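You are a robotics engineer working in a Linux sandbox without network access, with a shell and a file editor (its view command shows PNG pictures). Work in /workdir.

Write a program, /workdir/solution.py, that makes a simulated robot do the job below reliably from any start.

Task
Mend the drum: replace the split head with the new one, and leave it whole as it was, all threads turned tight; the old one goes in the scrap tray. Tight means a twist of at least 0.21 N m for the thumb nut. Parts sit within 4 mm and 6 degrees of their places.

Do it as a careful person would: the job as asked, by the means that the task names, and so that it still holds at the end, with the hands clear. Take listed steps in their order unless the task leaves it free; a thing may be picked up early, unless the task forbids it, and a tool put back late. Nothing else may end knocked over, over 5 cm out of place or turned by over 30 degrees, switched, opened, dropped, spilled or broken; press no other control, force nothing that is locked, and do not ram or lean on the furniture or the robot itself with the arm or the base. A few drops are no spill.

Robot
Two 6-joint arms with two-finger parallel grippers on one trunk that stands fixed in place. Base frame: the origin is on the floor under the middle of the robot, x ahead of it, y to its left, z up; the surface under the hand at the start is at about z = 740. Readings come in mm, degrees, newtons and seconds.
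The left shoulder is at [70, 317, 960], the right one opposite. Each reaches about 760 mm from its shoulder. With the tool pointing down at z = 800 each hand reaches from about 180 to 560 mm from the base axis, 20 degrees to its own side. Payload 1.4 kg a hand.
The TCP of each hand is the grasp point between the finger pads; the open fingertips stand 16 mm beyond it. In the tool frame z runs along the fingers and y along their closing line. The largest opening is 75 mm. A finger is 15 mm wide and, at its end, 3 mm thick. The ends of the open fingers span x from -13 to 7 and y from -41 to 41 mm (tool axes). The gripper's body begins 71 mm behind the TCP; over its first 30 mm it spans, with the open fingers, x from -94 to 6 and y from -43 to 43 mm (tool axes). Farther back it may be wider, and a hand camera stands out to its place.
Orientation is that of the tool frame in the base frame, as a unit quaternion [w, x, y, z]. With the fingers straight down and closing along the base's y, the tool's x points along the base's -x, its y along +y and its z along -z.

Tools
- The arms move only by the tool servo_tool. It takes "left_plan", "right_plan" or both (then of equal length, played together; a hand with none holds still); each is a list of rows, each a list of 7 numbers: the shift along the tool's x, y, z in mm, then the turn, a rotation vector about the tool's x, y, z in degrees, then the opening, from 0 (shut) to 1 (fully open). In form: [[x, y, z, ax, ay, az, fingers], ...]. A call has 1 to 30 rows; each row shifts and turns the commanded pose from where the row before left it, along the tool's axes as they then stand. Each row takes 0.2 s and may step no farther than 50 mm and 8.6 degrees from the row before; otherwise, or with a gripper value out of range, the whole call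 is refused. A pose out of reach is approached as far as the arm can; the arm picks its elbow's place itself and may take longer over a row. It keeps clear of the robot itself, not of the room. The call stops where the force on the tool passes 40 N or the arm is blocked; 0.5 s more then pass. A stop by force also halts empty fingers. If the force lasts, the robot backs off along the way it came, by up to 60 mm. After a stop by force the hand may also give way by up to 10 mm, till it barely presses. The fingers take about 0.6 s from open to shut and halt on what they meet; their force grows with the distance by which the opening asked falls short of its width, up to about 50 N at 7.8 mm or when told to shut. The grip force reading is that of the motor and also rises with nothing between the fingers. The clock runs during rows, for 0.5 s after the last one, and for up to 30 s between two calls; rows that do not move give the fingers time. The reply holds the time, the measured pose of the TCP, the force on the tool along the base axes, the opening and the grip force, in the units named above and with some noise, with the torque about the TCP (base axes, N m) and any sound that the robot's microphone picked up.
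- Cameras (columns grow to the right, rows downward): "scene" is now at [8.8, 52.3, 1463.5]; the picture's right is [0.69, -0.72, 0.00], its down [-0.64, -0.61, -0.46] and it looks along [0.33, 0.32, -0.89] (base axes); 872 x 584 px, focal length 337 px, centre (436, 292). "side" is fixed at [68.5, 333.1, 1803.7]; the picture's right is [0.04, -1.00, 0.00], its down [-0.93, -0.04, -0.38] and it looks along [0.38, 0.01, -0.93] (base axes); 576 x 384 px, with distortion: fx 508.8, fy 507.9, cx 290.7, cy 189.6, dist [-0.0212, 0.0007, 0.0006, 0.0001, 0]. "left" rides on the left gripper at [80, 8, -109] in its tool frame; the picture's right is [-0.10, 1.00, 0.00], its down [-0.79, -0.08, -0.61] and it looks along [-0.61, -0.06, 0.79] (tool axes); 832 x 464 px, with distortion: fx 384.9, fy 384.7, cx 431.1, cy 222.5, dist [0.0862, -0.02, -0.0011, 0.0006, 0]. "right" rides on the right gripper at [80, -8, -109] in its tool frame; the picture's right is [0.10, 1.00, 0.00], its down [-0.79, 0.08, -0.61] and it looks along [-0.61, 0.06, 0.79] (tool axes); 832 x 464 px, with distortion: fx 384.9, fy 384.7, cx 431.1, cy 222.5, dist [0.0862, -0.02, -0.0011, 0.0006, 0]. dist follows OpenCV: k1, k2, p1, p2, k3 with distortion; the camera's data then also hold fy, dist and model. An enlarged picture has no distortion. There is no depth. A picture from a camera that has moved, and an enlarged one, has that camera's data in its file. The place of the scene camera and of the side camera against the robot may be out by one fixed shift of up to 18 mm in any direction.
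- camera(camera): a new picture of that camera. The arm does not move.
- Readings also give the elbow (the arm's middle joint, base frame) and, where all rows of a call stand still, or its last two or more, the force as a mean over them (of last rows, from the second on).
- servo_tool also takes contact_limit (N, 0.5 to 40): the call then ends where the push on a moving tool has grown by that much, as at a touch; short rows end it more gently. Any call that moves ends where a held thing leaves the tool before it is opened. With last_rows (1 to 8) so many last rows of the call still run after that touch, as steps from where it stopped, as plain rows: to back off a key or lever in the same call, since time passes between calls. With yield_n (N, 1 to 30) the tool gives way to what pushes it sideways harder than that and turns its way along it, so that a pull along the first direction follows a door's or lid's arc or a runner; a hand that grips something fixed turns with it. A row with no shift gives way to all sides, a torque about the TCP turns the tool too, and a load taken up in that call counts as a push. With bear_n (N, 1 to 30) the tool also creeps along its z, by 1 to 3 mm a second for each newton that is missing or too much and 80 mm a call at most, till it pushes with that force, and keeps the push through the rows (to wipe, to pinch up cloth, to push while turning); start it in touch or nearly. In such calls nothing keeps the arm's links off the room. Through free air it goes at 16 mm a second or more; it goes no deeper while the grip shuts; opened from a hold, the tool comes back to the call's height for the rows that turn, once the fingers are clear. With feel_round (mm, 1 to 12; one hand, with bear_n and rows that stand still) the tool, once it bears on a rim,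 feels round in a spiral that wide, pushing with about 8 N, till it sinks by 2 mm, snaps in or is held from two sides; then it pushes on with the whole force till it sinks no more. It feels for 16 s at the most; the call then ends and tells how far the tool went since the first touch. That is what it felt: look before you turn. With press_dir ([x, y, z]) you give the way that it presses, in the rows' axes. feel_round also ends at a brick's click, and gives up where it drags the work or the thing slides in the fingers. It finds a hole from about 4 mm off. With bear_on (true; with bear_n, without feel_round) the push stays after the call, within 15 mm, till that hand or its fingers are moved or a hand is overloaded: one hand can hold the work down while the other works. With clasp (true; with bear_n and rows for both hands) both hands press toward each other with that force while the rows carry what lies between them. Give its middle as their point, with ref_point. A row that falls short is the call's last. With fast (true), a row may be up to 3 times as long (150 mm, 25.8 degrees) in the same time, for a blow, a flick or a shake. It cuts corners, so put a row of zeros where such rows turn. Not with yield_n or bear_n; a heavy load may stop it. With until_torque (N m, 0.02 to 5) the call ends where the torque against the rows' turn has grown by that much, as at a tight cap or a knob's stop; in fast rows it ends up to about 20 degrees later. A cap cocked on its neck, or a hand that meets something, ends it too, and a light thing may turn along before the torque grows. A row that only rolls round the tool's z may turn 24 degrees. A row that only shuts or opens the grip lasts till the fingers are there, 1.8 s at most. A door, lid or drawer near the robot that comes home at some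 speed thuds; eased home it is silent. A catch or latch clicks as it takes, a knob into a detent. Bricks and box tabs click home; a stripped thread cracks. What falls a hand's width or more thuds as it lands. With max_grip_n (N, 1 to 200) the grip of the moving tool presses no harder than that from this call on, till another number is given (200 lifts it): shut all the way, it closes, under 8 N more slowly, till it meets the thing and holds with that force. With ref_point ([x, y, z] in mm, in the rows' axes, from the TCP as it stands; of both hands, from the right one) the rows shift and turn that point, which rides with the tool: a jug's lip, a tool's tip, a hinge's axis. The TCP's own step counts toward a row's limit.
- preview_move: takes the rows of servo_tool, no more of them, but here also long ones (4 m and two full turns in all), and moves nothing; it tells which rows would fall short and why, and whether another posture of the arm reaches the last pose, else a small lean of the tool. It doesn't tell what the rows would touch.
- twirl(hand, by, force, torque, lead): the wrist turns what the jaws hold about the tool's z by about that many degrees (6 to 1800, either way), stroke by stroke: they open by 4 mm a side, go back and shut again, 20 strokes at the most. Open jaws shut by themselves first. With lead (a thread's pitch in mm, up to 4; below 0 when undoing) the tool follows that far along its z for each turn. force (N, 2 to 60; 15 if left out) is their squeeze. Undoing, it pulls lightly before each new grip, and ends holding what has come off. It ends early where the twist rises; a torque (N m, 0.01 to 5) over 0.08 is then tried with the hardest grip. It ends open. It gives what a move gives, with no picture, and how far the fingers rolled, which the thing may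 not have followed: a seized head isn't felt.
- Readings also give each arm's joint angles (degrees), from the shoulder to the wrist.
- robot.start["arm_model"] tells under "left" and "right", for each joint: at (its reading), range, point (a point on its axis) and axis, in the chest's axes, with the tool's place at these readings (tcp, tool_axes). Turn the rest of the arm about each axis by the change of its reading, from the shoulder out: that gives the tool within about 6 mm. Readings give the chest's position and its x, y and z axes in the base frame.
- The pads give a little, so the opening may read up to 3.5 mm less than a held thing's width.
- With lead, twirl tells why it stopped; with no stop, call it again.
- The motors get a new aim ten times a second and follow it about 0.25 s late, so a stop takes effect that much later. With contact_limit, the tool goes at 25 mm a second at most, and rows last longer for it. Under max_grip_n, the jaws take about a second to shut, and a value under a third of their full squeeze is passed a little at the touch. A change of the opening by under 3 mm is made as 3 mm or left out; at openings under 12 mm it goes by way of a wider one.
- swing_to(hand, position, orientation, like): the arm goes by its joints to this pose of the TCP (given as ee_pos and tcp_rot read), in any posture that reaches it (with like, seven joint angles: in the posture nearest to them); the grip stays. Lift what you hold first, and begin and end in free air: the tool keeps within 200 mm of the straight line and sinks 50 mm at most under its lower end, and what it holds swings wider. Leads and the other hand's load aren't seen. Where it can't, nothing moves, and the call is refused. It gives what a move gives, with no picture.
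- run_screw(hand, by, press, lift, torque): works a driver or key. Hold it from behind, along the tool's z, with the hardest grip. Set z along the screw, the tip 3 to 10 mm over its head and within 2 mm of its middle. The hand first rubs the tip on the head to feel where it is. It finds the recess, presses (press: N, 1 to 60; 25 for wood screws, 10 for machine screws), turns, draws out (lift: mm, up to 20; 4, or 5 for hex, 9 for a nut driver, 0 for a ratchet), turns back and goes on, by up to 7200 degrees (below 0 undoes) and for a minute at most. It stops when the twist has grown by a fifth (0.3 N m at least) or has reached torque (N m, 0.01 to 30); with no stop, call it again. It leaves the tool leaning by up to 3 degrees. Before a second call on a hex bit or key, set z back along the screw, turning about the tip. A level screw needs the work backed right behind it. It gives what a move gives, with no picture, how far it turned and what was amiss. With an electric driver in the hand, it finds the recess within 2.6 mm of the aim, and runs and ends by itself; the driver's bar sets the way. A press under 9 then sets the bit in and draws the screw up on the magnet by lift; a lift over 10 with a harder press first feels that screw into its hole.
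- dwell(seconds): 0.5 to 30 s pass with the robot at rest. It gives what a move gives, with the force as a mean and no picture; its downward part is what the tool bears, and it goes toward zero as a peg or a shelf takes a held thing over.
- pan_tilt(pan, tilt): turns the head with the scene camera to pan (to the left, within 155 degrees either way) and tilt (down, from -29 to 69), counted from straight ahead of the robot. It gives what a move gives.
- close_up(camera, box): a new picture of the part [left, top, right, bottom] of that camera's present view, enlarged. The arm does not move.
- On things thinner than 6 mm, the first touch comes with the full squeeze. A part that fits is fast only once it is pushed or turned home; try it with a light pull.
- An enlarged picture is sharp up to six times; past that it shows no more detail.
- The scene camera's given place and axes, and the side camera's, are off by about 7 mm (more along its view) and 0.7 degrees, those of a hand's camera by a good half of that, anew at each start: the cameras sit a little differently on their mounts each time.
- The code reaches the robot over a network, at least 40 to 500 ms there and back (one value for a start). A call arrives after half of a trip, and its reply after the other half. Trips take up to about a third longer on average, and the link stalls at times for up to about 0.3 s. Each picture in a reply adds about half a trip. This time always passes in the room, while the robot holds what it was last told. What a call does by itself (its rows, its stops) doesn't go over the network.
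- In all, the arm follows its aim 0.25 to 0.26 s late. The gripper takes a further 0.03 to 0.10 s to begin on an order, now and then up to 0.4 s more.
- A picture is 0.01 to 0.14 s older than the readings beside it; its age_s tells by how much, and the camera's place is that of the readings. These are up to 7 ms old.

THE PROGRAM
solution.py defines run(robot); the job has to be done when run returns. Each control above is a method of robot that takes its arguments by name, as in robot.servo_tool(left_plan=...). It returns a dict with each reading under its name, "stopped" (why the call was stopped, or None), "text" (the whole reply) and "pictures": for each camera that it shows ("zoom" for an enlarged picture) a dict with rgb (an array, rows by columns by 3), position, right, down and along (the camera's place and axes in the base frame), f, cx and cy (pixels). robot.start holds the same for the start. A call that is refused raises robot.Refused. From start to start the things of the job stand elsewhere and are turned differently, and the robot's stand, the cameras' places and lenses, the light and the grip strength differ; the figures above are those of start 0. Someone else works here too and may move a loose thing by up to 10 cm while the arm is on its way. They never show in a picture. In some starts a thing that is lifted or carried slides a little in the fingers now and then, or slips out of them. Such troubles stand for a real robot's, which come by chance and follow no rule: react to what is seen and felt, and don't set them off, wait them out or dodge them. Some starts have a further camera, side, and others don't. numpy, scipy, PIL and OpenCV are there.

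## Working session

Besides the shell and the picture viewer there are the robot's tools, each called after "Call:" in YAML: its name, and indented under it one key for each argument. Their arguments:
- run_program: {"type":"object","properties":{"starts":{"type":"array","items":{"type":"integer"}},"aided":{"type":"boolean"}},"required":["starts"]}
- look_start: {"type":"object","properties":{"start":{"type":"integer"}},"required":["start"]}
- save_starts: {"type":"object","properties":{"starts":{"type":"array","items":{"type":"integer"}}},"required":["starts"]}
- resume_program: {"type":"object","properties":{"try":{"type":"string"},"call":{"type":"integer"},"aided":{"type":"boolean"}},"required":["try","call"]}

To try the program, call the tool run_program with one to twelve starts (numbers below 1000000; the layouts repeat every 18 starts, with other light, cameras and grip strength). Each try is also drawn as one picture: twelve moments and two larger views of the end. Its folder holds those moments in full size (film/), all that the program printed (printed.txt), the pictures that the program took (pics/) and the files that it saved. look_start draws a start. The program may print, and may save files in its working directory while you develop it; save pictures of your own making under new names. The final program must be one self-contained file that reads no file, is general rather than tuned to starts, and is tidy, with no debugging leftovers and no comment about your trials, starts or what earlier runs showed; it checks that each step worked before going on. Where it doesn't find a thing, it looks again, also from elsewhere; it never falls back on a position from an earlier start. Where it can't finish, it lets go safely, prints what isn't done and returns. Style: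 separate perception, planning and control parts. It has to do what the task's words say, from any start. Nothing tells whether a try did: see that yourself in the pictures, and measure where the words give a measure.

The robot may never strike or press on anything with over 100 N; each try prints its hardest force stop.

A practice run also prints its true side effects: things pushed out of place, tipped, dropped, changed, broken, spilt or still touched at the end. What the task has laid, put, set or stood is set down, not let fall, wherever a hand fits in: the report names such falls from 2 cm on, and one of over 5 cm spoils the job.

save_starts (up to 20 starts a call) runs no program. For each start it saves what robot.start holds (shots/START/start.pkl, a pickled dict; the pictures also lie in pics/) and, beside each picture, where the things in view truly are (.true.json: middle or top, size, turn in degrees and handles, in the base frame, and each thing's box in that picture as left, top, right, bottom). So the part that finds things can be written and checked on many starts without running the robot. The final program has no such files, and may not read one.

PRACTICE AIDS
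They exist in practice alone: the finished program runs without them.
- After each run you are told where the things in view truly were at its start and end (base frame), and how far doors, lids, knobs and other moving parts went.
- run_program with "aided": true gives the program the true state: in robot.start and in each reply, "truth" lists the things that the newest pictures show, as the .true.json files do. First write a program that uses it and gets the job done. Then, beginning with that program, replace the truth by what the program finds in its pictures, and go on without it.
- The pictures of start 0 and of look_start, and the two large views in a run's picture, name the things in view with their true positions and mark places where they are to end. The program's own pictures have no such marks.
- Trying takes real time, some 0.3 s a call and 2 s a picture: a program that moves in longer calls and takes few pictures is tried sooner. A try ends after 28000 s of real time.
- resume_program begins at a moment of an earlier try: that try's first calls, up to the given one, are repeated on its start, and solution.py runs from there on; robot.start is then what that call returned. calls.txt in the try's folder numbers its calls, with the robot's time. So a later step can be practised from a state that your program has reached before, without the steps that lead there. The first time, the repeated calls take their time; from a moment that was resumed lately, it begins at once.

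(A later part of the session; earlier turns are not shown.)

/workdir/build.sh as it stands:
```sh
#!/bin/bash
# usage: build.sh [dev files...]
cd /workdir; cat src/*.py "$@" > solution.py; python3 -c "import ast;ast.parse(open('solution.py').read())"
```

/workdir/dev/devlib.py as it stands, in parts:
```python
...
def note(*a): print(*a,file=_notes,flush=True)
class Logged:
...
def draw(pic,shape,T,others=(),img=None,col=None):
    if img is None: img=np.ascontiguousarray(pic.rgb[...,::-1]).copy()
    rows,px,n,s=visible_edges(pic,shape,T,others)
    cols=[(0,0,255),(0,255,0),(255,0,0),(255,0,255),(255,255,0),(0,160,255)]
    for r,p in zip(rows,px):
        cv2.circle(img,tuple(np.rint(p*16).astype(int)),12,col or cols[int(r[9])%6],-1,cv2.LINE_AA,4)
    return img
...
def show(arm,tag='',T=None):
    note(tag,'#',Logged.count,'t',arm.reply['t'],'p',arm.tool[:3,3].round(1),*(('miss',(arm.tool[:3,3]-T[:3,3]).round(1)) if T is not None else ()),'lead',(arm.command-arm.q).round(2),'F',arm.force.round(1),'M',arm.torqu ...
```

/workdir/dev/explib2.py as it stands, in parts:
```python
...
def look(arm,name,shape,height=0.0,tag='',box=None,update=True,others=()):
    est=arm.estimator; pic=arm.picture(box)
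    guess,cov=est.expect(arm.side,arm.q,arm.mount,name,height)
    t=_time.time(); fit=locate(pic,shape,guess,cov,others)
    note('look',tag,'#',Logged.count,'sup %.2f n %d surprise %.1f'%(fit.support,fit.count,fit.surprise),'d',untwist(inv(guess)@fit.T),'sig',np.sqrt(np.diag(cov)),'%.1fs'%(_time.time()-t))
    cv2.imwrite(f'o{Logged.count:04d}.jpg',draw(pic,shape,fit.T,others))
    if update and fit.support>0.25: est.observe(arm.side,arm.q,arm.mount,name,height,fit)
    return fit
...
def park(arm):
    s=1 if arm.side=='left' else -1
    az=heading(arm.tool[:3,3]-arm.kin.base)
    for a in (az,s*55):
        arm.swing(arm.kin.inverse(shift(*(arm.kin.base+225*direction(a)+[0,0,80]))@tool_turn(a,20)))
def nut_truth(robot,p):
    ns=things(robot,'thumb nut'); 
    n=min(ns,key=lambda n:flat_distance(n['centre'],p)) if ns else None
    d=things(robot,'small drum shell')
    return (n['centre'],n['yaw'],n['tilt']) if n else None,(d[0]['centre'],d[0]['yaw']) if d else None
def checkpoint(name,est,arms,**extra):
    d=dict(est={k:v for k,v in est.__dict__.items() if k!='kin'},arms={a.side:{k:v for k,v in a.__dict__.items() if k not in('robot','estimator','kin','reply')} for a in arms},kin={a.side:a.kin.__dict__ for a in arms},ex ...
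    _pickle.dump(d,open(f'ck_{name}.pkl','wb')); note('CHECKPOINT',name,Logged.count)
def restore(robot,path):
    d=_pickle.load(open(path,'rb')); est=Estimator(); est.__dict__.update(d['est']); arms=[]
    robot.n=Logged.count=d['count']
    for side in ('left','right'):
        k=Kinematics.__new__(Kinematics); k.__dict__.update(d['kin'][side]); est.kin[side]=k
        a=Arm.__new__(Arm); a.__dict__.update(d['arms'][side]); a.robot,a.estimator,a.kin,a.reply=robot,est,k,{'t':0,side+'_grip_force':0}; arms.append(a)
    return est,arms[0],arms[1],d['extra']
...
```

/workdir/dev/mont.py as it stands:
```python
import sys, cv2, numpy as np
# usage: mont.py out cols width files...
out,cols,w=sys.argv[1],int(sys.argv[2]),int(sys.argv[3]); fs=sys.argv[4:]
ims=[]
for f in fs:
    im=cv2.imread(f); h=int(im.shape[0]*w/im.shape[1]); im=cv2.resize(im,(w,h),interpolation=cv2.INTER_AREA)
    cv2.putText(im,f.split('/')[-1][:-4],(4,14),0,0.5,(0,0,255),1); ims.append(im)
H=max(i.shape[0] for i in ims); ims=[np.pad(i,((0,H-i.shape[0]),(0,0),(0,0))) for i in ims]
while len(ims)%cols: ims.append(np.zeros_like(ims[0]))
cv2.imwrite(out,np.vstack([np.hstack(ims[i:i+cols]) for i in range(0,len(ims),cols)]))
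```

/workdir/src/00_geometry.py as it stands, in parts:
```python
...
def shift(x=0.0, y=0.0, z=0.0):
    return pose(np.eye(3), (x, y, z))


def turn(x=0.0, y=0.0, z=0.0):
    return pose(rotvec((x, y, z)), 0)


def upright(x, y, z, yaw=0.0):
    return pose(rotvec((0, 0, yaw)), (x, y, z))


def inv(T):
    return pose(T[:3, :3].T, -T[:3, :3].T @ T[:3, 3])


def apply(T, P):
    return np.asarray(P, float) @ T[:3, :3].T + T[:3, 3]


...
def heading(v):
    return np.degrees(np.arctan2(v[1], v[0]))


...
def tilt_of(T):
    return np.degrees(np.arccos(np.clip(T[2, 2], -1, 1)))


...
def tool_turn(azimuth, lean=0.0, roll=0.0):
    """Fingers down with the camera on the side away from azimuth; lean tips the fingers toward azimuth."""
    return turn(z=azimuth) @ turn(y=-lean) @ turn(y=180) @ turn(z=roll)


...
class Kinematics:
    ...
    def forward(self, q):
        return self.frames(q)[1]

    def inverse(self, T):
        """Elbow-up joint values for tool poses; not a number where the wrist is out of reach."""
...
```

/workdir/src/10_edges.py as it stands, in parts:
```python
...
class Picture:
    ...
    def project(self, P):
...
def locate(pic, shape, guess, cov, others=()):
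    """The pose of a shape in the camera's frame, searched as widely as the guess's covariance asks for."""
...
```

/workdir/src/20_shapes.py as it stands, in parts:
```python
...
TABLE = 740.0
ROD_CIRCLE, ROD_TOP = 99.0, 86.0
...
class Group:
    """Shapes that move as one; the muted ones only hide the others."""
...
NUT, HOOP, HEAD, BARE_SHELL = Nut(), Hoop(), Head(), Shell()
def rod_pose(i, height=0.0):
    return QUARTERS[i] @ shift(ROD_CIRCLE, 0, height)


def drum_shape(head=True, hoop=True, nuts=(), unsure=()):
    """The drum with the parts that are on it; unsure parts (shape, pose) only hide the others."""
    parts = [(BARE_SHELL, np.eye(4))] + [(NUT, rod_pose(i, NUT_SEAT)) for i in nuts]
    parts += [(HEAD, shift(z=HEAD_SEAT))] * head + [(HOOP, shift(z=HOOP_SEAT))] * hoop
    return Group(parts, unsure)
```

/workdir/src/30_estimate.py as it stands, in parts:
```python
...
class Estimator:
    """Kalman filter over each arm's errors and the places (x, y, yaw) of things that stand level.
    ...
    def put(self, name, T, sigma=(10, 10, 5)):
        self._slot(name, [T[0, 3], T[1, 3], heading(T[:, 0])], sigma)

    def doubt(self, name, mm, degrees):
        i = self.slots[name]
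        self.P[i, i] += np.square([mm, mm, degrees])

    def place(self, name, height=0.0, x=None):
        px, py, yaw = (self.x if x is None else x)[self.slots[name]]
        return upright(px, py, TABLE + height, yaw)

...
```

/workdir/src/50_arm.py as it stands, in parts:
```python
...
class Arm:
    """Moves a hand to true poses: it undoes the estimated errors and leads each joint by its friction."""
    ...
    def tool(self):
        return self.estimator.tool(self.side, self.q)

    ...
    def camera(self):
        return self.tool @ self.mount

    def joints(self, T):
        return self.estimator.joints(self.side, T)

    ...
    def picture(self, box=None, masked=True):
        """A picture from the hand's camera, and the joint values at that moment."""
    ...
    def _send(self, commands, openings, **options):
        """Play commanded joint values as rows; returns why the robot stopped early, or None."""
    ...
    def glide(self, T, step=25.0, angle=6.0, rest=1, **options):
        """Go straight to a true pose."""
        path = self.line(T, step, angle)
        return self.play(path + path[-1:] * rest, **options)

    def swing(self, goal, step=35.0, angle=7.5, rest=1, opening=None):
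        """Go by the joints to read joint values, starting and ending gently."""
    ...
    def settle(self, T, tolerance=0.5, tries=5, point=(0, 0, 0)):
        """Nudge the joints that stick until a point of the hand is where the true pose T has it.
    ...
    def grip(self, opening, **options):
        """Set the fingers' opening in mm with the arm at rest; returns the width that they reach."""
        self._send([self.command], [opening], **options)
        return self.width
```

Call:
run_program:
  starts: [1]
  aided: true

```text
start 1: the program ran to its end; ended at 140 s after 74 calls; force stops 0; side effects: wd nut is still touched; picture: runs/010_start1/film.png
truly, at the start (base frame, mm): new head middle [609.0, 120.0, 779.0], turned -131.0 degrees; drum hoop middle [417.0, 7.0, 821.0], turned -135.0 degrees; thumb nut middle [417.0, -92.0, 831.0], turned -135.0 degrees; thumb nut middle [516.0, 7.0, 831.0], turned -135.0 degrees; thumb nut middle [417.0, 106.0, 831.0], turned -135.0 degrees; thumb nut middle [318.0, 7.0, 831.0], turned -135.0 degrees; split head middle [417.0, 7.0, 809.0], turned -135.0 degrees; scrap tray top [258.0, -286.0, 744.0], turned -137.0 degrees; small drum shell middle [417.0, 7.0, 783.0], turned -135.0 degrees; scrap tray middle [258.0, -286.0, 755.0], turned -137.0 degrees
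truly, at the end (base frame, mm): new head middle [609.0, 120.0, 779.0], turned -131.0 degrees; drum hoop middle [412.0, 5.0, 821.0], turned -136.0 degrees; thumb nut middle [411.0, -94.0, 831.0], turned -136.0 degrees; thumb nut middle [510.0, 4.0, 831.0], turned -136.0 degrees; thumb nut middle [412.0, 104.0, 831.0], turned -136.0 degrees; thumb nut middle [323.0, 1.0, 871.0], turned -9.0 degrees; split head middle [412.0, 5.0, 809.0], turned -136.0 degrees; scrap tray top [258.0, -286.0, 744.0], turned -137.0 degrees; small drum shell middle [411.0, 5.0, 783.0], turned -136.0 degrees; scrap tray middle [258.0, -286.0, 755.0], turned -137.0 degrees
```

```bash
cd /workdir && cat runs/010_start1/notes.txt | cut -c1-200 | head -130
```

```text
parked # 2 t 5.7 p [ 191.5 -486.4 1040.9] lead [-0.38  0.18 -0.25 -0.15  0.12  0.11] F [-0.1  1.1 -0.2] M [ 0.04 -0.03  0.02] w 75.0 0.0
fingers 0.8876957716681201 [  82.02    8.75 -115.36  -27.96  -31.     91.86] [  80.97    8.47 -110.19  -28.41  -31.45   91.89]
look  # 5 sup 0.64 n 989 surprise 0.9 d [ 7.1  -7.16 -2.25 -1.41 -0.59 -2.53] sig [21.87 20.95 12.68  3.4   3.59  3.94] 0.9s
look  # 7 sup 0.64 n 952 surprise 0.4 d [ 0.1  -0.08  0.66 -0.05 -0.01 -0.07] sig [5.54 5.42 1.8  1.13 1.01 0.23] 0.6s
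skip 80 5
look  # 9 sup 0.62 n 823 surprise 4.5 d [-0.96  2.7   0.66  0.13 -0.07  0.13] sig [2.7  2.95 1.38 0.29 0.3  0.33] 0.5s
look  # 11 sup 0.63 n 958 surprise 2.9 d [-1.41 -0.56 -0.14 -0.09 -0.12  0.06] sig [1.59 1.53 0.76 0.25 0.26 0.17] 0.5s
skip -80 5
look  # 13 sup 0.54 n 786 surprise 6.2 d [-0.17 -1.9   0.47 -0.12  0.16 -0.15] sig [1.06 1.01 0.75 0.15 0.15 0.17] 0.1s
errors [-0.17 -0.43 -0.06 -0.15  1.29 -1.71 -2.79  0.13 -3.97  0.45  0.03 -0.03 -0.93 -0.18 -3.47 -0.24 -0.33 -0.67  0.1   0.01 -0.01 -0.11  0.02 -0.  ] [417.09   6.98 -90.12]
above # 14 t 28.2 p [318.    7.9 882.8] miss [-1.   0.3 -1.7] lead [-0.18 -0.99  0.84 -0.7   0.23  0.54] F [ 2.7 -3.5  0.4] M [0.02 0.02 0.04] w 50.0 0.1
look  # 15 sup 0.64 n 321 surprise 4.2 d [ 2.17 -1.89  0.29 -0.01 -0.1  -0.17] sig [1.63 1.63 0.88 0.36 0.24 0.16] 0.4s
down # 16 t 30.5 p [318.    8.9 853.9] miss [-0.9  1.3 -0.6] lead [-0.26  0.88  0.27 -0.46 -0.41 -0.61] F [ 1.1 -0.2  1.5] M [ 0.03 -0.04 -0.06] w 50.0 0.2
     settle [ 0.96 -0.3   0.61] [ 0.   0.1 -0.3  0.   0.  -0. ] [-0.19  0.9  -0.7  -0.4  -0.37 -0.55]
     settle [-0.5  -0.68  0.58] [ 0.09  0.   -0.15  0.    0.   -0.  ] [ 0.16  0.81 -0.73 -0.32 -0.58 -0.33]
     settle [0.5  0.83 0.33] [-0.12 -0.09 -0.    0.   -0.    0.  ] [-0.21 -0.55 -0.59 -0.39 -0.17 -0.37]
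     settle [-0.05 -1.26  0.4 ] [ 0.13 -0.1   0.08  0.    0.    0.  ] [ 0.09 -0.31 -0.13 -0.01 -0.23 -0.23]
     settle [ 1.26 -0.73  0.81] [-0.11  0.04 -0.17  0.    0.    0.  ] [-0.11  0.53 -0.65 -0.11 -0.17 -0.17]
     settle [ 0.09 -1.21  0.8 ] [ 0.09  0.03 -0.24  0.    0.    0.  ] [ 0.09  0.51 -0.78 -0.16 -0.17 -0.24]
settled # 22 t 36.9 p [318.9   8.8 853.7] miss [-0.1  1.2 -0.8] lead [ 0.09  0.51 -0.78 -0.16 -0.17 -0.24] F [-2.4  1.8 -0.8] M [ 0.   -0.02  0.02] w 50.0 0.1
[0.25 0.72 0.62 0.44 0.46 0.42] [ 0.01  0.05 -0.08 -0.06  0.02 -0.02]
grip # 23 t 37.9 p [319.5   8.4 854.1] miss [ 0.5  0.8 -0.4] lead [ 0.01  0.59 -0.8  -0.01 -0.08 -0.32] F [-2.   1.9  0. ] M [0.15 0.01 0.02] w 28.0 33.2
turn 3 # 24 t 39.0 p [317.6   6.4 854.1] miss [-1.4 -1.3 -0.4] lead [-0.03  0.9  -0.98  0.51  0.55 -1.66] F [-2.6  5.2  0.2] M [-0.35 -0.11 -0.23] w 28.0 33.5
turn 6 # 25 t 40.0 p [317.4   5.1 853.9] miss [-1.5 -2.7 -0.6] lead [ 0.09  0.65 -0.63  0.31  0.62 -1.97] F [-2.7  5.6 -1.2] M [-0.05 -0.07 -0.35] w 28.0 33.3
turn 9 # 26 t 41.1 p [317.2   4.8 853.9] miss [-1.7 -3.  -0.6] lead [ 0.14  0.65 -0.63  0.37  0.62 -1.83] F [-3.9  4.5  0.1] M [-0.23 -0.14 -0.29] w 28.0 33.9
turn 12 # 27 t 42.1 p [318.    4.8 854.3] miss [-0.9 -3.  -0.2] lead [ 0.06  0.68 -0.57  0.33  0.62 -2.16] F [-3.   4.1 -0.8] M [-0.14 -0.1  -0.27] w 28.0 34.2
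turn 15 # 28 t 43.2 p [318.2   5.3 854.4] miss [-0.6 -2.6 -0.1] lead [ 0.51  0.73 -0.62  0.39  0.62 -1.96] F [-1.7  3.1  0.5] M [-0.07  0.04 -0.28] w 28.0 33.8
turn 18 # 29 t 44.2 p [318.2   5.5 854.4] miss [-0.6 -2.4 -0.1] lead [ 0.51  0.68 -0.55  0.31  0.58 -1.81] F [-2.3  3.3  0.2] M [ 0.    0.09 -0.21] w 28.0 34.0
turn 21 # 30 t 45.3 p [318.2   5.5 854.4] miss [-0.5 -2.4 -0.1] lead [ 0.56  0.74 -0.66  0.44  0.47 -1.82] F [-2.5  3.6 -0.7] M [-0.01  0.14 -0.2 ] w 28.0 33.6
turn 24 # 31 t 46.4 p [318.3   5.6 854.5] miss [-0.4 -2.4 -0. ] lead [ 0.55  0.84 -0.8   0.64  0.49 -1.6 ] F [-3.   2.1  0. ] M [ 0.1   0.22 -0.17] w 28.0 33.6
turn 27 # 32 t 47.4 p [318.2   5.5 854.4] miss [-0.5 -2.5 -0.1] lead [ 0.56  0.69 -0.56  0.49  0.46 -1.09] F [-2.4  3.2 -0.3] M [ 0.    0.14 -0.14] w 28.0 33.8
turn 30 # 33 t 48.5 p [318.1   5.6 854.5] miss [-0.5 -2.4  0. ] lead [ 0.57  0.63 -0.47  0.38  0.43 -1.01] F [-2.   1.7  0.5] M [ 0.27  0.28 -0.06] w 28.0 33.7
turn 40 # 34 t 49.7 p [317.7   5.3 854.5] miss [-0.7 -2.8  0. ] lead [ 0.54  0.81 -0.69  0.67 -0.27 -0.93] F [-2.2  1.9  0.4] M [ 0.32  0.35 -0.06] w 28.0 33.3
turn 50 # 35 t 51.1 p [317.8   5.3 854.5] miss [-0.5 -2.8  0. ] lead [ 0.44  0.78 -0.61  0.65 -0.09 -0.8 ] F [-3.6  2.9 -0.1] M [ 0.11 -0.05 -0.05] w 28.0 32.7
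turn 60 # 36 t 52.3 p [317.4   5.7 854.7] miss [-0.7 -2.5  0.2] lead [ 0.49  1.04 -0.98  0.92 -0.14 -0.98] F [-3.1  2.   0.4] M [ 0.15  0.07 -0.03] w 28.0 33.4
turn 70 # 37 t 53.6 p [317.2   5.7 854.7] miss [-0.7 -2.5  0.2] lead [ 0.44  0.94 -0.83  0.8  -0.06 -0.75] F [-3.6  3.7 -0.1] M [-0.08 -0.23 -0.09] w 28.0 32.9
turn 80 # 38 t 54.9 p [317.2   5.4 854.5] miss [-0.6 -2.8  0. ] lead [ 0.45  0.88 -0.76  0.82 -0.09 -0.59] F [-5.1  5.2  0.5] M [ 0.04 -0.14 -0.08] w 28.0 33.7
turn 90 # 39 t 56.1 p [317.    5.3 854.7] miss [-0.6 -2.7  0.2] lead [ 0.52  1.   -0.92  0.96 -0.26 -0.49] F [-2.4  2.  -0.5] M [ 0.15 -0.14 -0.07] w 28.0 33.6
back # 41 t 63.6 p [320.3   8.  855.4] miss [1.3 0.3 0.3] lead [-0.3  -0.34  0.02  0.17  0.17  0.2 ] F [ 0.8  1.3 -0.6] M [0.03 0.13 0.07] w 28.0 32.9
pull # 42 t 66.5 p [312.9   1.5 856.6] miss [-4.6 -4.9 -2.1] lead [ 0.68 -1.18  0.55 -0.14  1.83 -1.07] F [ 2.8 -4.4  0.2] M [-0.22 -0.15 -0.04] w 28.0 32.9
TRUTH 0 1.200852035323237 (([315.0, 5.0, 832.0], -84.0, 0), ([414.0, 5.0, 783.0], -135.0)) 117.88497257232666
back # 44 t 70.3 p [319.5   7.4 856.1] miss [ 0.6 -0.2  0.4] lead [-0.18 -0.55  0.38 -0.24  0.19  0.32] F [ 3.1 -2.2 -0.5] M [-0.03  0.04  0.09] w 27.8 32.9
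pull # 45 t 73.2 p [313.2   2.3 857.3] miss [-4.3 -4.1 -2. ] lead [ 0.54 -0.93  0.18  0.09  1.88 -0.68] F [ 2.7 -4.7 -1.9] M [ 0.14  0.15 -0.08] w 27.8 32.7
back # 46 t 76.7 p [319.8   7.5 856.7] miss [ 0.9 -0.1  0.4] lead [-0.19 -0.46  0.23 -0.02  0.13  0.41] F [ 2.  -2.  -0.3] M [-0.08  0.09  0.07] w 28.0 33.5
pull # 47 t 79.5 p [311.6   0.5 857.7] miss [-5.9 -5.9 -2.2] lead [ 0.95 -0.93  0.16  0.17  1.77 -0.43] F [ 1.2 -5.5 -2. ] M [ 0.07 -0.02 -0.07] w 28.0 33.7
back # 48 t 83.0 p [319.7   6.7 857.7] miss [ 0.8 -0.9  0.8] lead [-0.07 -0.48  0.35 -0.07  0.02  0.31] F [ 2.4 -3.7  0. ] M [ 0.06  0.21 -0.03] w 28.0 34.1
pull # 49 t 85.8 p [309.5  -1.4 858. ] miss [-8.  -7.8 -2.4] lead [ 1.19 -0.97  0.08  0.38  2.18 -0.9 ] F [-4.2 -2.4 -0.2] M [-0.34 -0.44  0.  ] w 28.0 33.3
TRUTH 3 0.3644216224051888 (([313.0, 2.0, 834.0], 159.0, 0), ([411.0, 3.0, 783.0], -134.0)) 160.18934106826782
back # 51 t 89.5 p [320.8   7.1 857.9] miss [ 1.9 -0.5  0.5] lead [-0.28 -0.39  0.13  0.27  0.12  0.11] F [ 3.4 -4.7  0.1] M [0.25 0.22 0.11] w 27.5 33.6
pull # 52 t 92.3 p [309.1   0.2 858.6] miss [-8.4 -6.2 -2.4] lead [ 0.99 -1.15  0.33 -0.26  2.33 -1.02] F [ 0.7 -3.7 -1.9] M [-0.46 -0.32 -0.04] w 27.5 32.4
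back # 53 t 95.8 p [317.8   8.8 858.3] miss [-1.2  1.2  0.3] lead [-0.18 -0.63  0.53 -0.91  0.43  0.42] F [ 3.7 -3.5  1.2] M [-0.03  0.07  0.05] w 28.0 33.1
pull # 54 t 98.6 p [311.1   3.7 859.1] miss [-6.4 -2.7 -2.5] lead [ 0.56 -0.83 -0.11 -0.12  1.97 -0.83] F [ 2.4 -4.   0.2] M [-0.06  0.02 -0.06] w 27.8 33.2
back # 55 t 102.1 p [317.3   8.9 858.8] miss [-1.7  1.3  0.3] lead [-0.12 -0.59  0.47 -0.89  0.43  0.73] F [ 2.  -2.3  0.8] M [-0.09 -0.01  0.07] w 27.8 32.9
pull # 56 t 105.0 p [311.5   4.2 860. ] miss [-6.  -2.2 -2.2] lead [ 0.55 -0.98  0.24 -0.5   1.78 -1.1 ] F [ 2.5 -3.3 -0.1] M [-0.3  -0.2  -0.05] w 27.8 32.8
TRUTH 6 1.1134910922113477 (([313.0, 7.0, 835.0], 27.0, 0), ([412.0, 5.0, 783.0], -136.0)) 200.8169858455658
back # 58 t 108.6 p [318.7   9.4 858.9] miss [-0.3  1.7 -0.3] lead [-0.21 -0.78  0.58 -0.93  0.13  0.28] F [ 0.8 -1.5  0.5] M [-0.08  0.04  0.08] w 27.8 32.6
pull # 59 t 111.5 p [310.2   1.8 859.9] miss [-7.3 -4.6 -2.8] lead [ 0.73 -1.17  0.27 -0.29  2.29 -1.03] F [ 1.7 -4.1 -0.7] M [-0.33 -0.26 -0.05] w 27.8 32.4
back # 60 t 115.0 p [318.9   8.4 860. ] miss [-0.   0.8  0.2] lead [-0.28 -0.64  0.53 -0.64  0.41  0.44] F [ 2.4 -2.2  1.1] M [0.11 0.18 0.03] w 27.8 32.2
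pull # 61 t 117.8 p [309.9   1.7 861. ] miss [-7.6 -4.7 -2.3] lead [ 0.8  -0.92  0.02 -0.13  2.23 -0.69] F [ 3.2 -5.5 -1.4] M [ 0.14  0.14 -0.11] w 27.8 32.6
back # 62 t 121.2 p [318.8   8.6 861.8] miss [-0.1  0.9  1.4] lead [-0.17 -0.53  0.61 -0.84  0.16  0.54] F [ 3.7 -3.9  0.6] M [0.17 0.19 0.01] w 27.8 32.4
pull # 63 t 124.1 p [310.3   1.5 863.7] miss [-7.2 -4.9 -0.2] lead [ 0.74 -0.81  0.34 -0.59  2.34 -0.35] F [ 2.4 -4.1 -0.4] M [-0.07  0.04 -0.02] w 27.8 32.2
TRUTH 9 1.9453736451363284 (([313.0, 6.0, 838.0], -98.0, 1), ([411.0, 5.0, 783.0], -136.0)) 244.82078862190247
back # 65 t 127.8 p [319.5   6.5 861.9] miss [ 0.6 -1.1  1. ] lead [-0.14 -0.41  0.34 -0.12  0.28 -0.  ] F [ 3.1 -2.4 -0.2] M [-0.06  0.03  0.03] w 28.2 33.5
pull # 66 t 130.6 p [309.2   3.4 864.3] miss [-8.3 -2.9 -0.2] lead [ 0.83 -0.61  0.16 -0.91  1.85 -0.41] F [ 4.6 -6.4 -0.8] M [-0.01  0.07 -0.03] w 28.2 33.5
TRUTH 10 2.3837731086217673 (([313.0, 7.0, 840.0], 95.0, 5), ([411.0, 5.0, 783.0], -136.0)) 258.2515699863434
pull more # 68 t 132.3 p [314.7   6.9 869.9] miss [-2.8  0.5  0.4] lead [ 0.33 -0.88 -0.31 -0.64  0.83 -0.4 ] F [-0.4  0.  -4. ] M [-0.07  0.04 -0.02] w 28.2 33.0
TRUTH 10 (([319.0, 12.0, 845.0], 96.0, 5), ([411.0, 5.0, 783.0], -136.0))
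up # 70 t 134.6 p [317.1   6.2 895.5] lead [ 0.23 -0.85 -0.21 -0.22  0.67 -0.48] F [-1.4  0.7 -2.2] M [-0.06 -0.01  0.  ] w 28.2 32.8
TRUTH (([323.0, 1.0, 871.0], -9.0, 5), ([411.0, 5.0, 783.0], -136.0))
CHECKPOINT off 74
real 274.9985740184784
```

```bash
cd /workdir && ls runs/010_start1/pics/*.png | tail -3; python3 dev/mont.py view/a.png 2 832 $(ls runs/010_start1/pics/*.png | tail -2) $(ls runs/008_start1/pics/*.png | tail -1)
```

```text
runs/010_start1/pics/090_left.png
runs/010_start1/pics/094_left.png
runs/010_start1/pics/095_zoom.png
```

View /workdir/view/a.png

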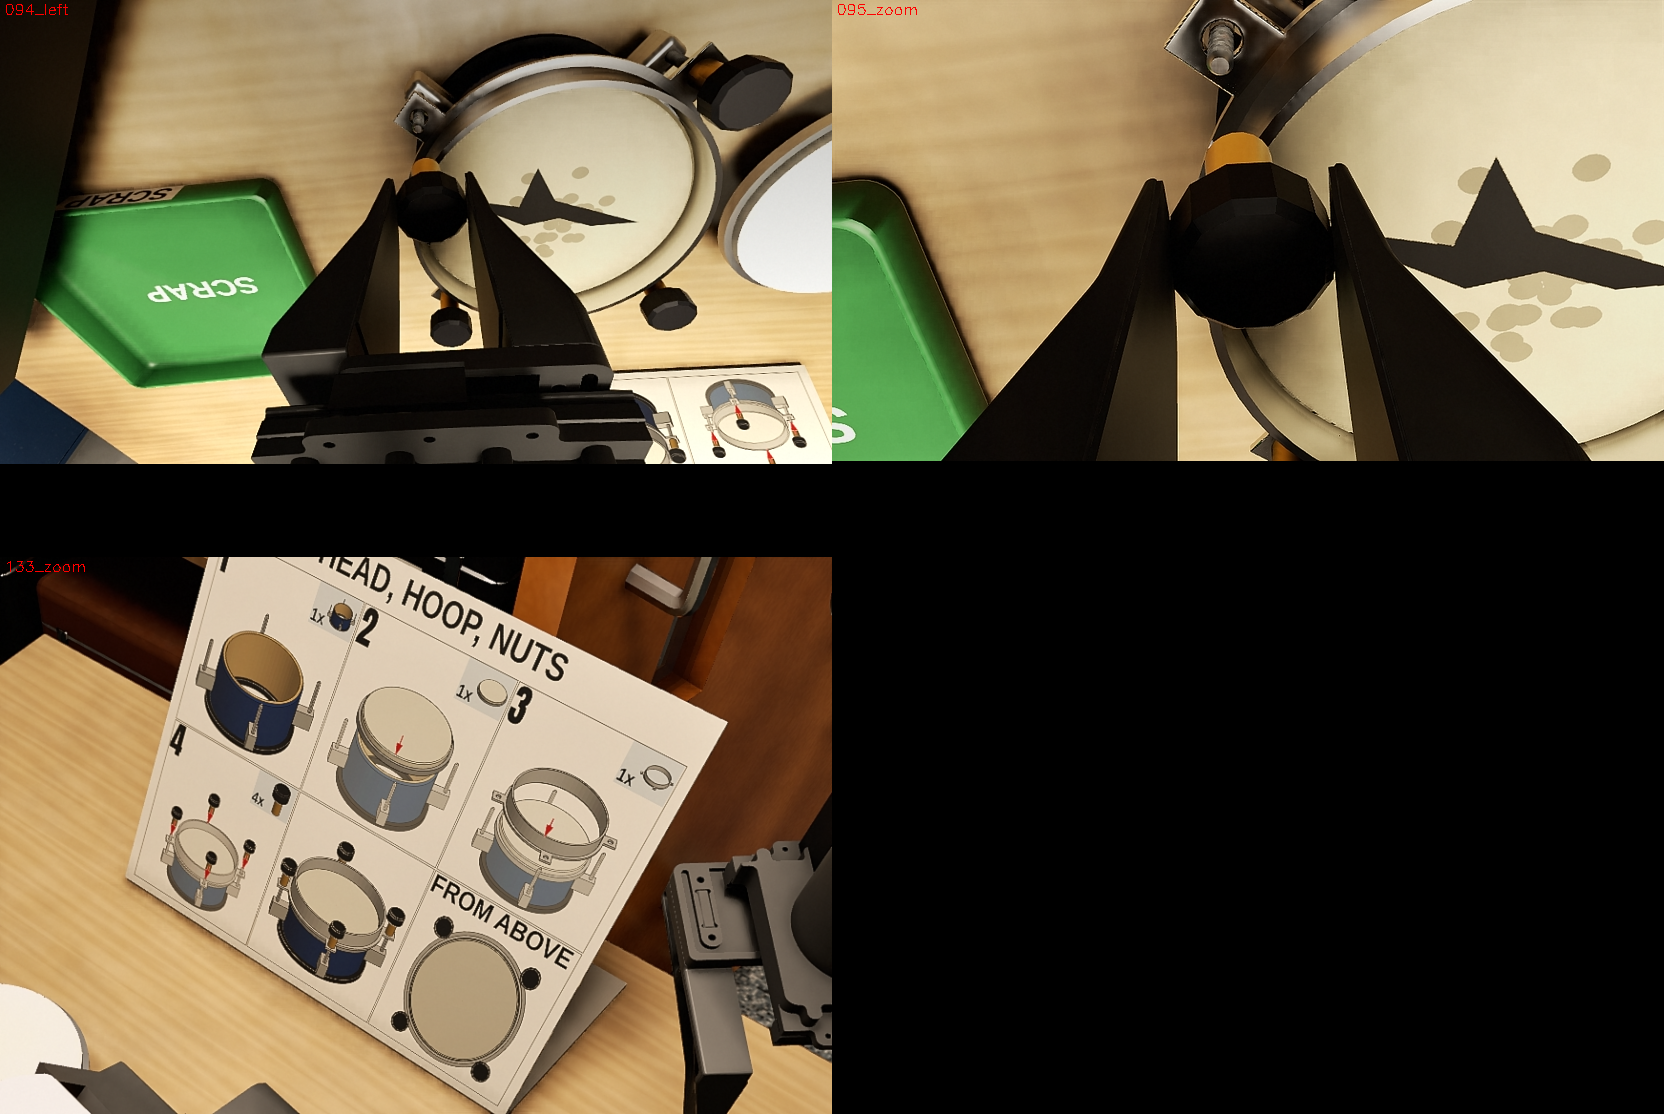

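```bash
cd /workdir && ls runs/010_start1/*.pkl; cat >> dev/explib2.py <<'EOF'
def box_around(pic_or_arm,P,half):
    pic=pic_or_arm; c=pic.project(np.asarray(P,float)); c=np.clip(c,half,[pic.w-half,pic.h-half]); return [c[0]-half,c[1]-half,c[0]+half,c[1]+half]
def held_nut(arm,guess_in_tool,sig=(4,.5,3,.5,4,.1),tag=''):
    pic=arm.picture([330,90,530,290])
    g=inv(arm.mount)@guess_in_tool@shift(z=30)
    shape=Group([(NUT,shift(z=-30))])
    A=np.zeros((6,6)); A[:3,:3]=A[3:,3:]=guess_in_tool[:3,:3].T
    fit=locate(pic,shape,g,A@np.diag(np.array(sig,float)**2)@A.T)
    N=arm.mount@fit.T@shift(z=-30)
    cv2.imwrite(f'o{Logged.count:04d}.jpg',draw(pic,shape,fit.T))
    W=arm.tool@N
    note('held',tag,'#',Logged.count,'sup %.2f n %d'%(fit.support,fit.count),'foot in tool',N[:3,3],'axis',N[:3,2],'world centre',apply(W,[0,0,18.6]),'tilt %.1f'%tilt_of(W),nut_truth(arm.robot,W[:3,3]))
    return N
def axis_of(T0,T1,z):
    D=T1@inv(T0); return np.linalg.solve(np.eye(2)-D[:2,:2],D[:2,3]+D[:2,2]*z)
EOF
cat > dev/e7.py <<'EOF'
def main(robot):
    est,L,R,x=restore(robot,'/workdir/runs/010_start1/ck_off.pkl'); i=x['i']; az=x['az']
    G=shift(-1,0,10)
    N0=G@turn(y=180)@shift(z=-32.7)
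    L.grip(24)
    N=held_nut(L,N0)
    shape=drum_shape(nuts=[j for j in range(4) if j!=i])
    est.doubt('drum',8,2); look(L,'drum',shape,others=[(NUT,inv(L.mount)@N)]); note(est.x[est.slots['drum']])
    spot=np.array([330,170,TABLE]); a2=heading(spot-L.kin.base)
    def H(p,a,N):
        T=shift(*p)@tool_turn(a); return shift(*(p-apply(T,N[:3,3])))@T
    L.swing(L.joints(H(spot+[0,0,130],a2,N)))
    L.glide(H(spot+[0,0,6],a2,N),free=True); show(L,'over table',H(spot+[0,0,6],a2,N))
    for dz in (3,1,-1,-3):
        L.glide(H(spot+[0,0,dz],a2,N),step=2); show(L,'down %d'%dz,H(spot+[0,0,dz],a2,N))
    held_nut(L,N)
    L.grip(34); L.grip(55); L.glide(shift(z=50)@L.tool,step=15); robot.camera(camera='left'); note(nut_truth(robot,spot))
    est.put('nut',upright(*spot),(4,4,0.01)); look(L,'nut',NUT,box=[330,40,530,240]); p=est.place('nut')[:3,3]; note('nut at',p)
    T=shift(*p)@shift(z=31)@tool_turn(a2)@inv(G); L.glide(T,step=12,free=True); show(L,'at nut',T); L.grip(25); show(L,'grip',T)
    N=inv(L.tool)@shift(*p)@turn(z=a2); N[1,3]=0; note('expected',N[:3,3])
    L.glide(shift(z=125)@T); N=held_nut(L,N,(2,.5,1,.3,1,.1))
    def Q(dz,off=(0,0)): return H((est.place('drum')@rod_pose(i,ROD_TOP+dz))[:3,3]+[*off,0],az,N)
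    L.swing(L.joints(Q(30))); look(L,'drum',shape,others=[(NUT,inv(L.mount)@N)])
    for off in ((0,0),(1.5,0),(0,1.5),(-1.5,0),(0,-1.5),(3,0),(0,3),(-3,0),(0,-3),(0,0)):
        L.glide(Q(4,off),step=8,free=True); L.settle(Q(4,off),0.5,3,N[:3,3]); rod=(est.place('drum')@rod_pose(i,ROD_TOP))[:3,3]
        a=apply(L.tool,N[:3,3])-rod
        L.glide(Q(-1,off),step=2); b=apply(L.tool,N[:3,3])-rod
        L.glide(Q(-6,off),step=2); c=apply(L.tool,N[:3,3])-rod
        note('INSERT',off,a,b,c,L.force)
    L.glide(Q(-11),step=2); note('deep',apply(L.tool,N[:3,3])-rod,L.force)
    L.grip(40); robot.camera(camera='left'); note(nut_truth(robot,rod))
    checkpoint('on',est,[L,R],i=i,az=az)
EOF
./build.sh dev/devlib.py dev/explib2.py dev/e7.py
```

```text
runs/010_start1/ck_off.pkl
runs/010_start1/log.pkl
```

Call:
resume_program:
  try: "runs/010_start1"
  call: 74
  aided: true

```text
start 1: the program ran to its end; ended at 241 s after 84 calls; force stops 0; side effects: wd nut on the floor; picture: runs/011_start1/film.png
truly, at the start (base frame, mm): new head middle [609.0, 120.0, 779.0], turned -131.0 degrees; drum hoop middle [417.0, 7.0, 821.0], turned -135.0 degrees; thumb nut middle [417.0, -92.0, 831.0], turned -135.0 degrees; thumb nut middle [516.0, 7.0, 831.0], turned -135.0 degrees; thumb nut middle [417.0, 106.0, 831.0], turned -135.0 degrees; thumb nut middle [318.0, 7.0, 831.0], turned -135.0 degrees; split head middle [417.0, 7.0, 809.0], turned -135.0 degrees; scrap tray top [258.0, -286.0, 744.0], turned -137.0 degrees; small drum shell middle [417.0, 7.0, 783.0], turned -135.0 degrees; scrap tray middle [258.0, -286.0, 755.0], turned -137.0 degrees
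truly, at the end (base frame, mm): new head middle [609.0, 120.0, 779.0], turned -131.0 degrees; drum hoop middle [411.0, 5.0, 821.0], turned -136.0 degrees; thumb nut middle [409.0, -93.0, 831.0], turned -136.0 degrees; thumb nut middle [510.0, 3.0, 831.0], turned -136.0 degrees; thumb nut middle [413.0, 104.0, 831.0], turned -136.0 degrees; thumb nut middle [244.0, 61.0, 12.0], turned 147.0 degrees; split head middle [411.0, 5.0, 809.0], turned -136.0 degrees; scrap tray top [258.0, -286.0, 744.0], turned -137.0 degrees; small drum shell middle [411.0, 6.0, 783.0], turned -136.0 degrees; scrap tray middle [258.0, -286.0, 755.0], turned -137.0 degrees; head rest middle [609.0, 120.0, 762.0], turned -131.0 degrees
```

```bash
cd /workdir && ls runs; cat runs/011_*/notes.txt | cut -c1-260 | head -130
```

```text
002_start0
003_start0
004_start0
005_start0
006_start0
007_start1
008_start1
009_start1
010_start1
011_start1
held  # 76 sup 0.49 n 59 foot in tool [-7.53 -0.18 43.69] axis [-0.02 -0.   -1.  ] world centre [322.75   2.15 870.48] tilt 1.4 (([323.0, 1.0, 871.0], -9.0, 5), ([411.0, 5.0, 783.0], -136.0))
look  # 77 sup 0.57 n 842 surprise 1.4 d [ 2.24 -6.54 -0.34 -0.15  0.02 -0.75] sig [8.15 8.12 1.06 0.2  0.21 2.01] 0.8s
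[411.41   4.64 -90.83]
over table # 79 t 146.1 p [323.7 172.2 789.9] miss [ 0.4 -1.2  0.2] lead [-0.06  0.97  0.55 -0.31  0.41 -0.2 ] F [1.5 0.1 2.2] M [-0.02  0.06 -0.04] w 28.0 32.8
down 3 # 80 t 147.3 p [321.5 173.  786.2] miss [-1.8 -0.4 -0.5] lead [-0.01  0.95  0.31 -0.4   0.39 -0.16] F [-0.8 -0.1  0.2] M [-0.04  0.03  0.  ] w 28.0 33.0
down 1 # 81 t 148.6 p [320.7 173.7 783.2] miss [-2.6  0.2 -1.5] lead [-0.09  0.78  0.23 -0.38  0.43 -0.1 ] F [-1.9  1.5  1.4] M [-0.03  0.05 -0.03] w 28.0 33.8
down -1 # 82 t 149.8 p [321.3 173.6 781.9] miss [-2.   0.1 -0.8] lead [-0.1   0.97  0.19 -0.29  0.39 -0.1 ] F [ 0.2 -0.6  0.6] M [-0.02  0.08  0.01] w 28.0 32.2
down -3 # 83 t 151.1 p [321.  173.8 780.5] miss [-2.3  0.3 -0.2] lead [-0.11  1.11  0.12 -0.37  0.39 -0.11] F [-0.5 -0.3  2.2] M [-0.02  0.07  0.  ] w 28.0 33.2
held  # 84 sup 0.33 n 62 foot in tool [-6.59 -0.61 43.03] axis [-0.04  0.   -1.  ] world centre [327.32 170.02 756.03] tilt 2.4 (([328.0, 168.0, 756.0], 14.0, 5), ([411.0, 5.0, 783.0], -136.0))
   # 85 servo_tool None ['heard: thud']
(([412.0, 104.0, 831.0], -136.0, 0), ([411.0, 5.0, 783.0], -136.0))
look  # 89 sup 0.15 n 80 surprise 22.3 d [-12.62  16.32  -0.08   0.11   0.09   0.08] sig [4.52 4.33 0.58 0.2  0.18 0.46] 0.2s
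nut at [330. 170. 740.]
at nut # 90 t 157.9 p [326.9 170.8 786.4] miss [-2.2  0.4  5.4] lead [ 0.39  1.65  0.79 -1.91 -0.35  0.3 ] F [-3.8  2.8  6.5] M [-0.45 -0.67  0.06] w 55.0 0.0
grip # 91 t 159.0 p [323.7 163.4 786.3] miss [-5.4 -7.   5.3] lead [ 1.29  1.69  0.74 -1.74  0.92 -0.11] F [-2.  -0.7  6.5] M [-0.38 -0.96 -0.15] w 25.2 0.2
expected [-2.84  0.   46.09]
held  # 93 sup 0.03 n 52 foot in tool [-1.53 -0.   46.34] axis [ 0.   -0.02 -1.  ] world centre [328.95 166.85 882.  ] tilt 0.7 (([413.0, 104.0, 831.0], -136.0, 0), ([411.0, 6.0, 783.0], -136.0))
look  # 95 sup 0.55 n 827 surprise 10.9 d [-0.75 -0.81 -0.1  -0.07  0.21 -0.43] sig [1.23 1.07 0.62 0.14 0.15 0.2 ] 0.1s
     settle [-0.15 -0.22  1.69] [ 0.26  0.   -0.2  -0.    0.    0.  ] [ 0.32  0.8  -0.54 -0.41 -0.04  0.33]
     settle [1.07 0.6  1.4 ] [-0.04 -0.32  0.11  0.    0.   -0.  ] [ 0.13 -0.84  0.55 -0.43 -0.04  0.29]
     settle [-0.51  0.39  0.17] [ 0.18 -0.24  0.05  0.    0.   -0.  ] [ 0.26 -0.8   0.48 -0.24 -0.07  0.13]
INSERT (0, 0) [ 0.51 -0.39  3.83] [-0.2  -0.4  -1.47] [-0.48 -0.56 -6.57] [0.1 0.4 1.6]
     settle [ 0.97 -0.37 -0.52] [-0.13  0.15 -0.12 -0.   -0.   -0.  ] [ 0.06  0.76 -0.59  0.02  0.26  0.22]
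     settle [-1.34  0.39 -0.95] [ 0.07  0.21 -0.23 -0.   -0.   -0.  ] [ 0.14  0.79 -0.39  0.01  0.27  0.05]
     settle [ 2.72 -2.37  2.21] [-0.11  0.04  0.18 -0.   -0.   -0.  ] [-0.05  0.81 -0.18  0.05  0.38  0.16]
INSERT (1.5, 0) [-1.22  2.37  1.79] [ 1.23 -0.05 -3.47] [ 1.41  0.11 -7.16] [-1.3  0.4  0.3]
     settle [-0.49  0.   -1.62] [ 0.11  0.25 -0.13 -0.    0.   -0.  ] [ 0.18  0.81 -0.39 -0.04  0.52 -0.28]
     settle [ 0.6   0.47 -0.81] [-0.06  0.28 -0.05 -0.    0.    0.  ] [ 0.03  1.01 -0.52  0.01  0.57 -0.29]
     settle [-0.13 -0.69  0.79] [ 0.11  0.16 -0.07 -0.    0.    0.  ] [ 0.23  0.81 -0.42 -0.1   0.44 -0.27]
INSERT (0, 1.5) [0.13 2.19 3.21] [0.44 0.09 0.93] [ 0.03 -0.25 -4.87] [-0.3  0.2  2.2]
     settle [-0.76  1.01 -1.89] [ 0.18  0.41 -0.08 -0.    0.    0.  ] [ 0.31  0.94 -0.14 -0.5  -0.42  0.04]
     settle [-0.79  0.56 -0.29] [ 0.    0.22  0.13 -0.    0.    0.  ] [ 0.25  1.03  0.46 -0.3  -0.38 -0.03]
     settle [ 0.68  0.68 -0.06] [-0.03 -0.05  0.18 -0.    0.    0.  ] [ 0.04 -0.65  0.69 -0.46 -0.29 -0.01]
INSERT (-1.5, 0) [-2.18 -0.68  4.06] [-1.26 -0.94 -0.2 ] [-0.91 -0.62 -6.68] [ 1.  -0.1  1.5]
     settle [-0.51  0.21 -1.72] [-0.   -0.26 -0.09  0.    0.    0.  ] [ 0.23 -0.57 -0.79  0.31 -0.4  -0.02]
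     settle [ 0.7   1.02 -1.61] [-0.04  0.27 -0.    0.    0.    0.  ] [ 0.12  0.99 -0.88  0.37 -0.4  -0.06]
     settle [-0.2   0.62 -1.42] [ 0.17  0.27 -0.05  0.    0.    0.  ] [ 0.28  1.18 -0.84  0.36 -0.4  -0.05]
INSERT (0, -1.5) [ 0.2  -2.12  5.42] [-0.52 -1.53 -2.61] [-0.52 -0.94 -6.39] [ 0.4 -0.8  1.3]
     settle [-1.88  1.1  -3.57] [-0.   -0.04 -0.38  0.   -0.   -0.  ] [ 0.3  -0.45 -0.57  0.02  0.28  0.34]
     settle [-0.86  1.21 -2.26] [-0.1   0.44  0.19 -0.   -0.   -0.  ] [0.08 0.96 0.58 0.06 0.11 0.11]
     settle [ 1.98 -2.61  1.98] [ 0.    0.26  0.16 -0.   -0.   -0.  ] [-0.03  1.   -0.06  0.13  0.26 -0.02]
INSERT (3, 0) [1.02 2.61 2.02] [ 2.8  -0.78 -2.47] [ 3.02 -0.84 -7.96] [-0.4 -0.9  1.3]
     settle [ 1.66 -0.9   0.61] [-0.16 -0.13 -0.   -0.   -0.   -0.  ] [ 0.04 -1.2   0.86 -0.31  0.26 -0.15]
     settle [-1.96  0.86 -0.44] [ 0.1   0.08 -0.33 -0.   -0.    0.  ] [ 0.13  0.67 -0.3  -0.1   0.24 -0.25]
     settle [-0.27  1.53 -1.02] [-0.13 -0.14  0.38 -0.   -0.    0.  ] [ 0.03 -0.67  0.87 -0.29  0.29 -0.14]
INSERT (0, 3) [0.27 1.47 5.02] [ 0.58  2.08 -0.86] [-0.34  2.35 -6.27] [-0.3  0.7  2. ]
     settle [-0.99  1.94 -3.91] [-0.13 -0.27  0.23 -0.   -0.   -0.  ] [-0.1  -0.7   0.62  0.02  0.27 -0.17]
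     settle [ 0.04 -0.5  -1.99] [ 0.07  0.51  0.18 -0.   -0.    0.  ] [ 0.21  1.06  0.45 -0.03  0.25 -0.18]
     settle [ 1.78 -1.2   3.36] [-0.05  0.43 -0.23 -0.   -0.    0.  ] [-0.06  0.49 -0.32 -0.22  0.41 -0.15]
INSERT (-3, 0) [-4.78  1.2   0.64] [-2.63 -0.08 -1.7 ] [-1.96 -0.02 -6.6 ] [-0.4  0.6  1.6]
     settle [-1.19  0.16  0.21] [ 0.16 -0.21  0.1  -0.   -0.    0.  ] [ 0.16 -0.68  0.64 -0.02  0.29 -0.04]
     settle [ 1.95 -1.25  1.34] [-0.12 -0.14  0.21 -0.   -0.    0.  ] [ 0.06 -0.76  0.38 -0.13  0.27 -0.07]
     settle [-0.65 -1.26  0.11] [ 0.1  -0.   -0.37 -0.   -0.    0.  ] [ 0.07 -0.66 -0.45 -0.06  0.23 -0.08]
INSERT (0, -3) [ 0.65 -1.74  3.89] [-0.87 -4.58 -3.03] [-0.86 -4.19 -7.82] [ 0.3 -0.1  0.8]
     settle [-0.2   0.77 -1.93] [-0.04 -0.17 -0.09  0.   -0.   -0.56] [ 0.04 -0.5  -0.84  0.35  0.31 -0.25]
     settle [-0.72  0.53 -2.93] [ 0.05  0.29  0.    0.   -0.   -0.  ] [ 0.2   0.84 -0.42 -0.05  0.36 -0.35]
     settle [-0.59 -1.11 -0.11] [-0.    0.46 -0.   -0.   -0.   -0.  ] [ 0.08  0.86 -0.42 -0.12  0.33 -0.38]
INSERT (0, 0) [0.59 1.11 4.11] [-0.91 -0.81 -1.61] [-1.4  -0.33 -9.51] [ 1.2 -0.8  1.3]
deep [ -0.21  -1.15 -12.47] [ 0.4 -0.6  2.1]
(([244.0, 61.0, 12.0], 147.0, 73), ([411.0, 6.0, 783.0], -136.0))
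CHECKPOINT on 158
real 83.92635369300842
```

```bash
cd /workdir && cat > dev/e8.py <<'EOF'
def main(robot):
    est=Estimator(); L=Arm(robot,'left',est); R=Arm(robot,'right',est)
    park(R)
    q0=L.kin.inverse(shift(330,60,900)@tool_turn(-40))
    L.swing(q0,rest=2)
    def st(tag): 
        ja=np.array(L.reply['left_joint angles'])[[0,1,3,4,5,6]]
        note(tag,'cmd',L.command-q0,'q',L.q-q0,'lead',L.command-L.q,'p',L.kin.forward(L.q)[:3,3]-L.kin.forward(q0)[:3,3])
    st('arrive')
    for k in range(4): L._send([L.command]*2,[75]*2); st('zero')
    for k in range(6): L._send([L.command+np.array([0,0,0,0,0,.01*(-1)**k])]*2,[75]*2); st('tiny')
    for j in (2,0,4):
        for k in range(22):
            d=np.zeros(6); d[j]=(0.2 if j==2 else 0.1 if j==0 else .15)*(1 if k<8 else -1)
            L._send([L.command+d]*2,[75]*2); st('ramp%d'%j)
EOF
./build.sh dev/devlib.py dev/explib2.py dev/e8.py
```

```text
(no output)
```

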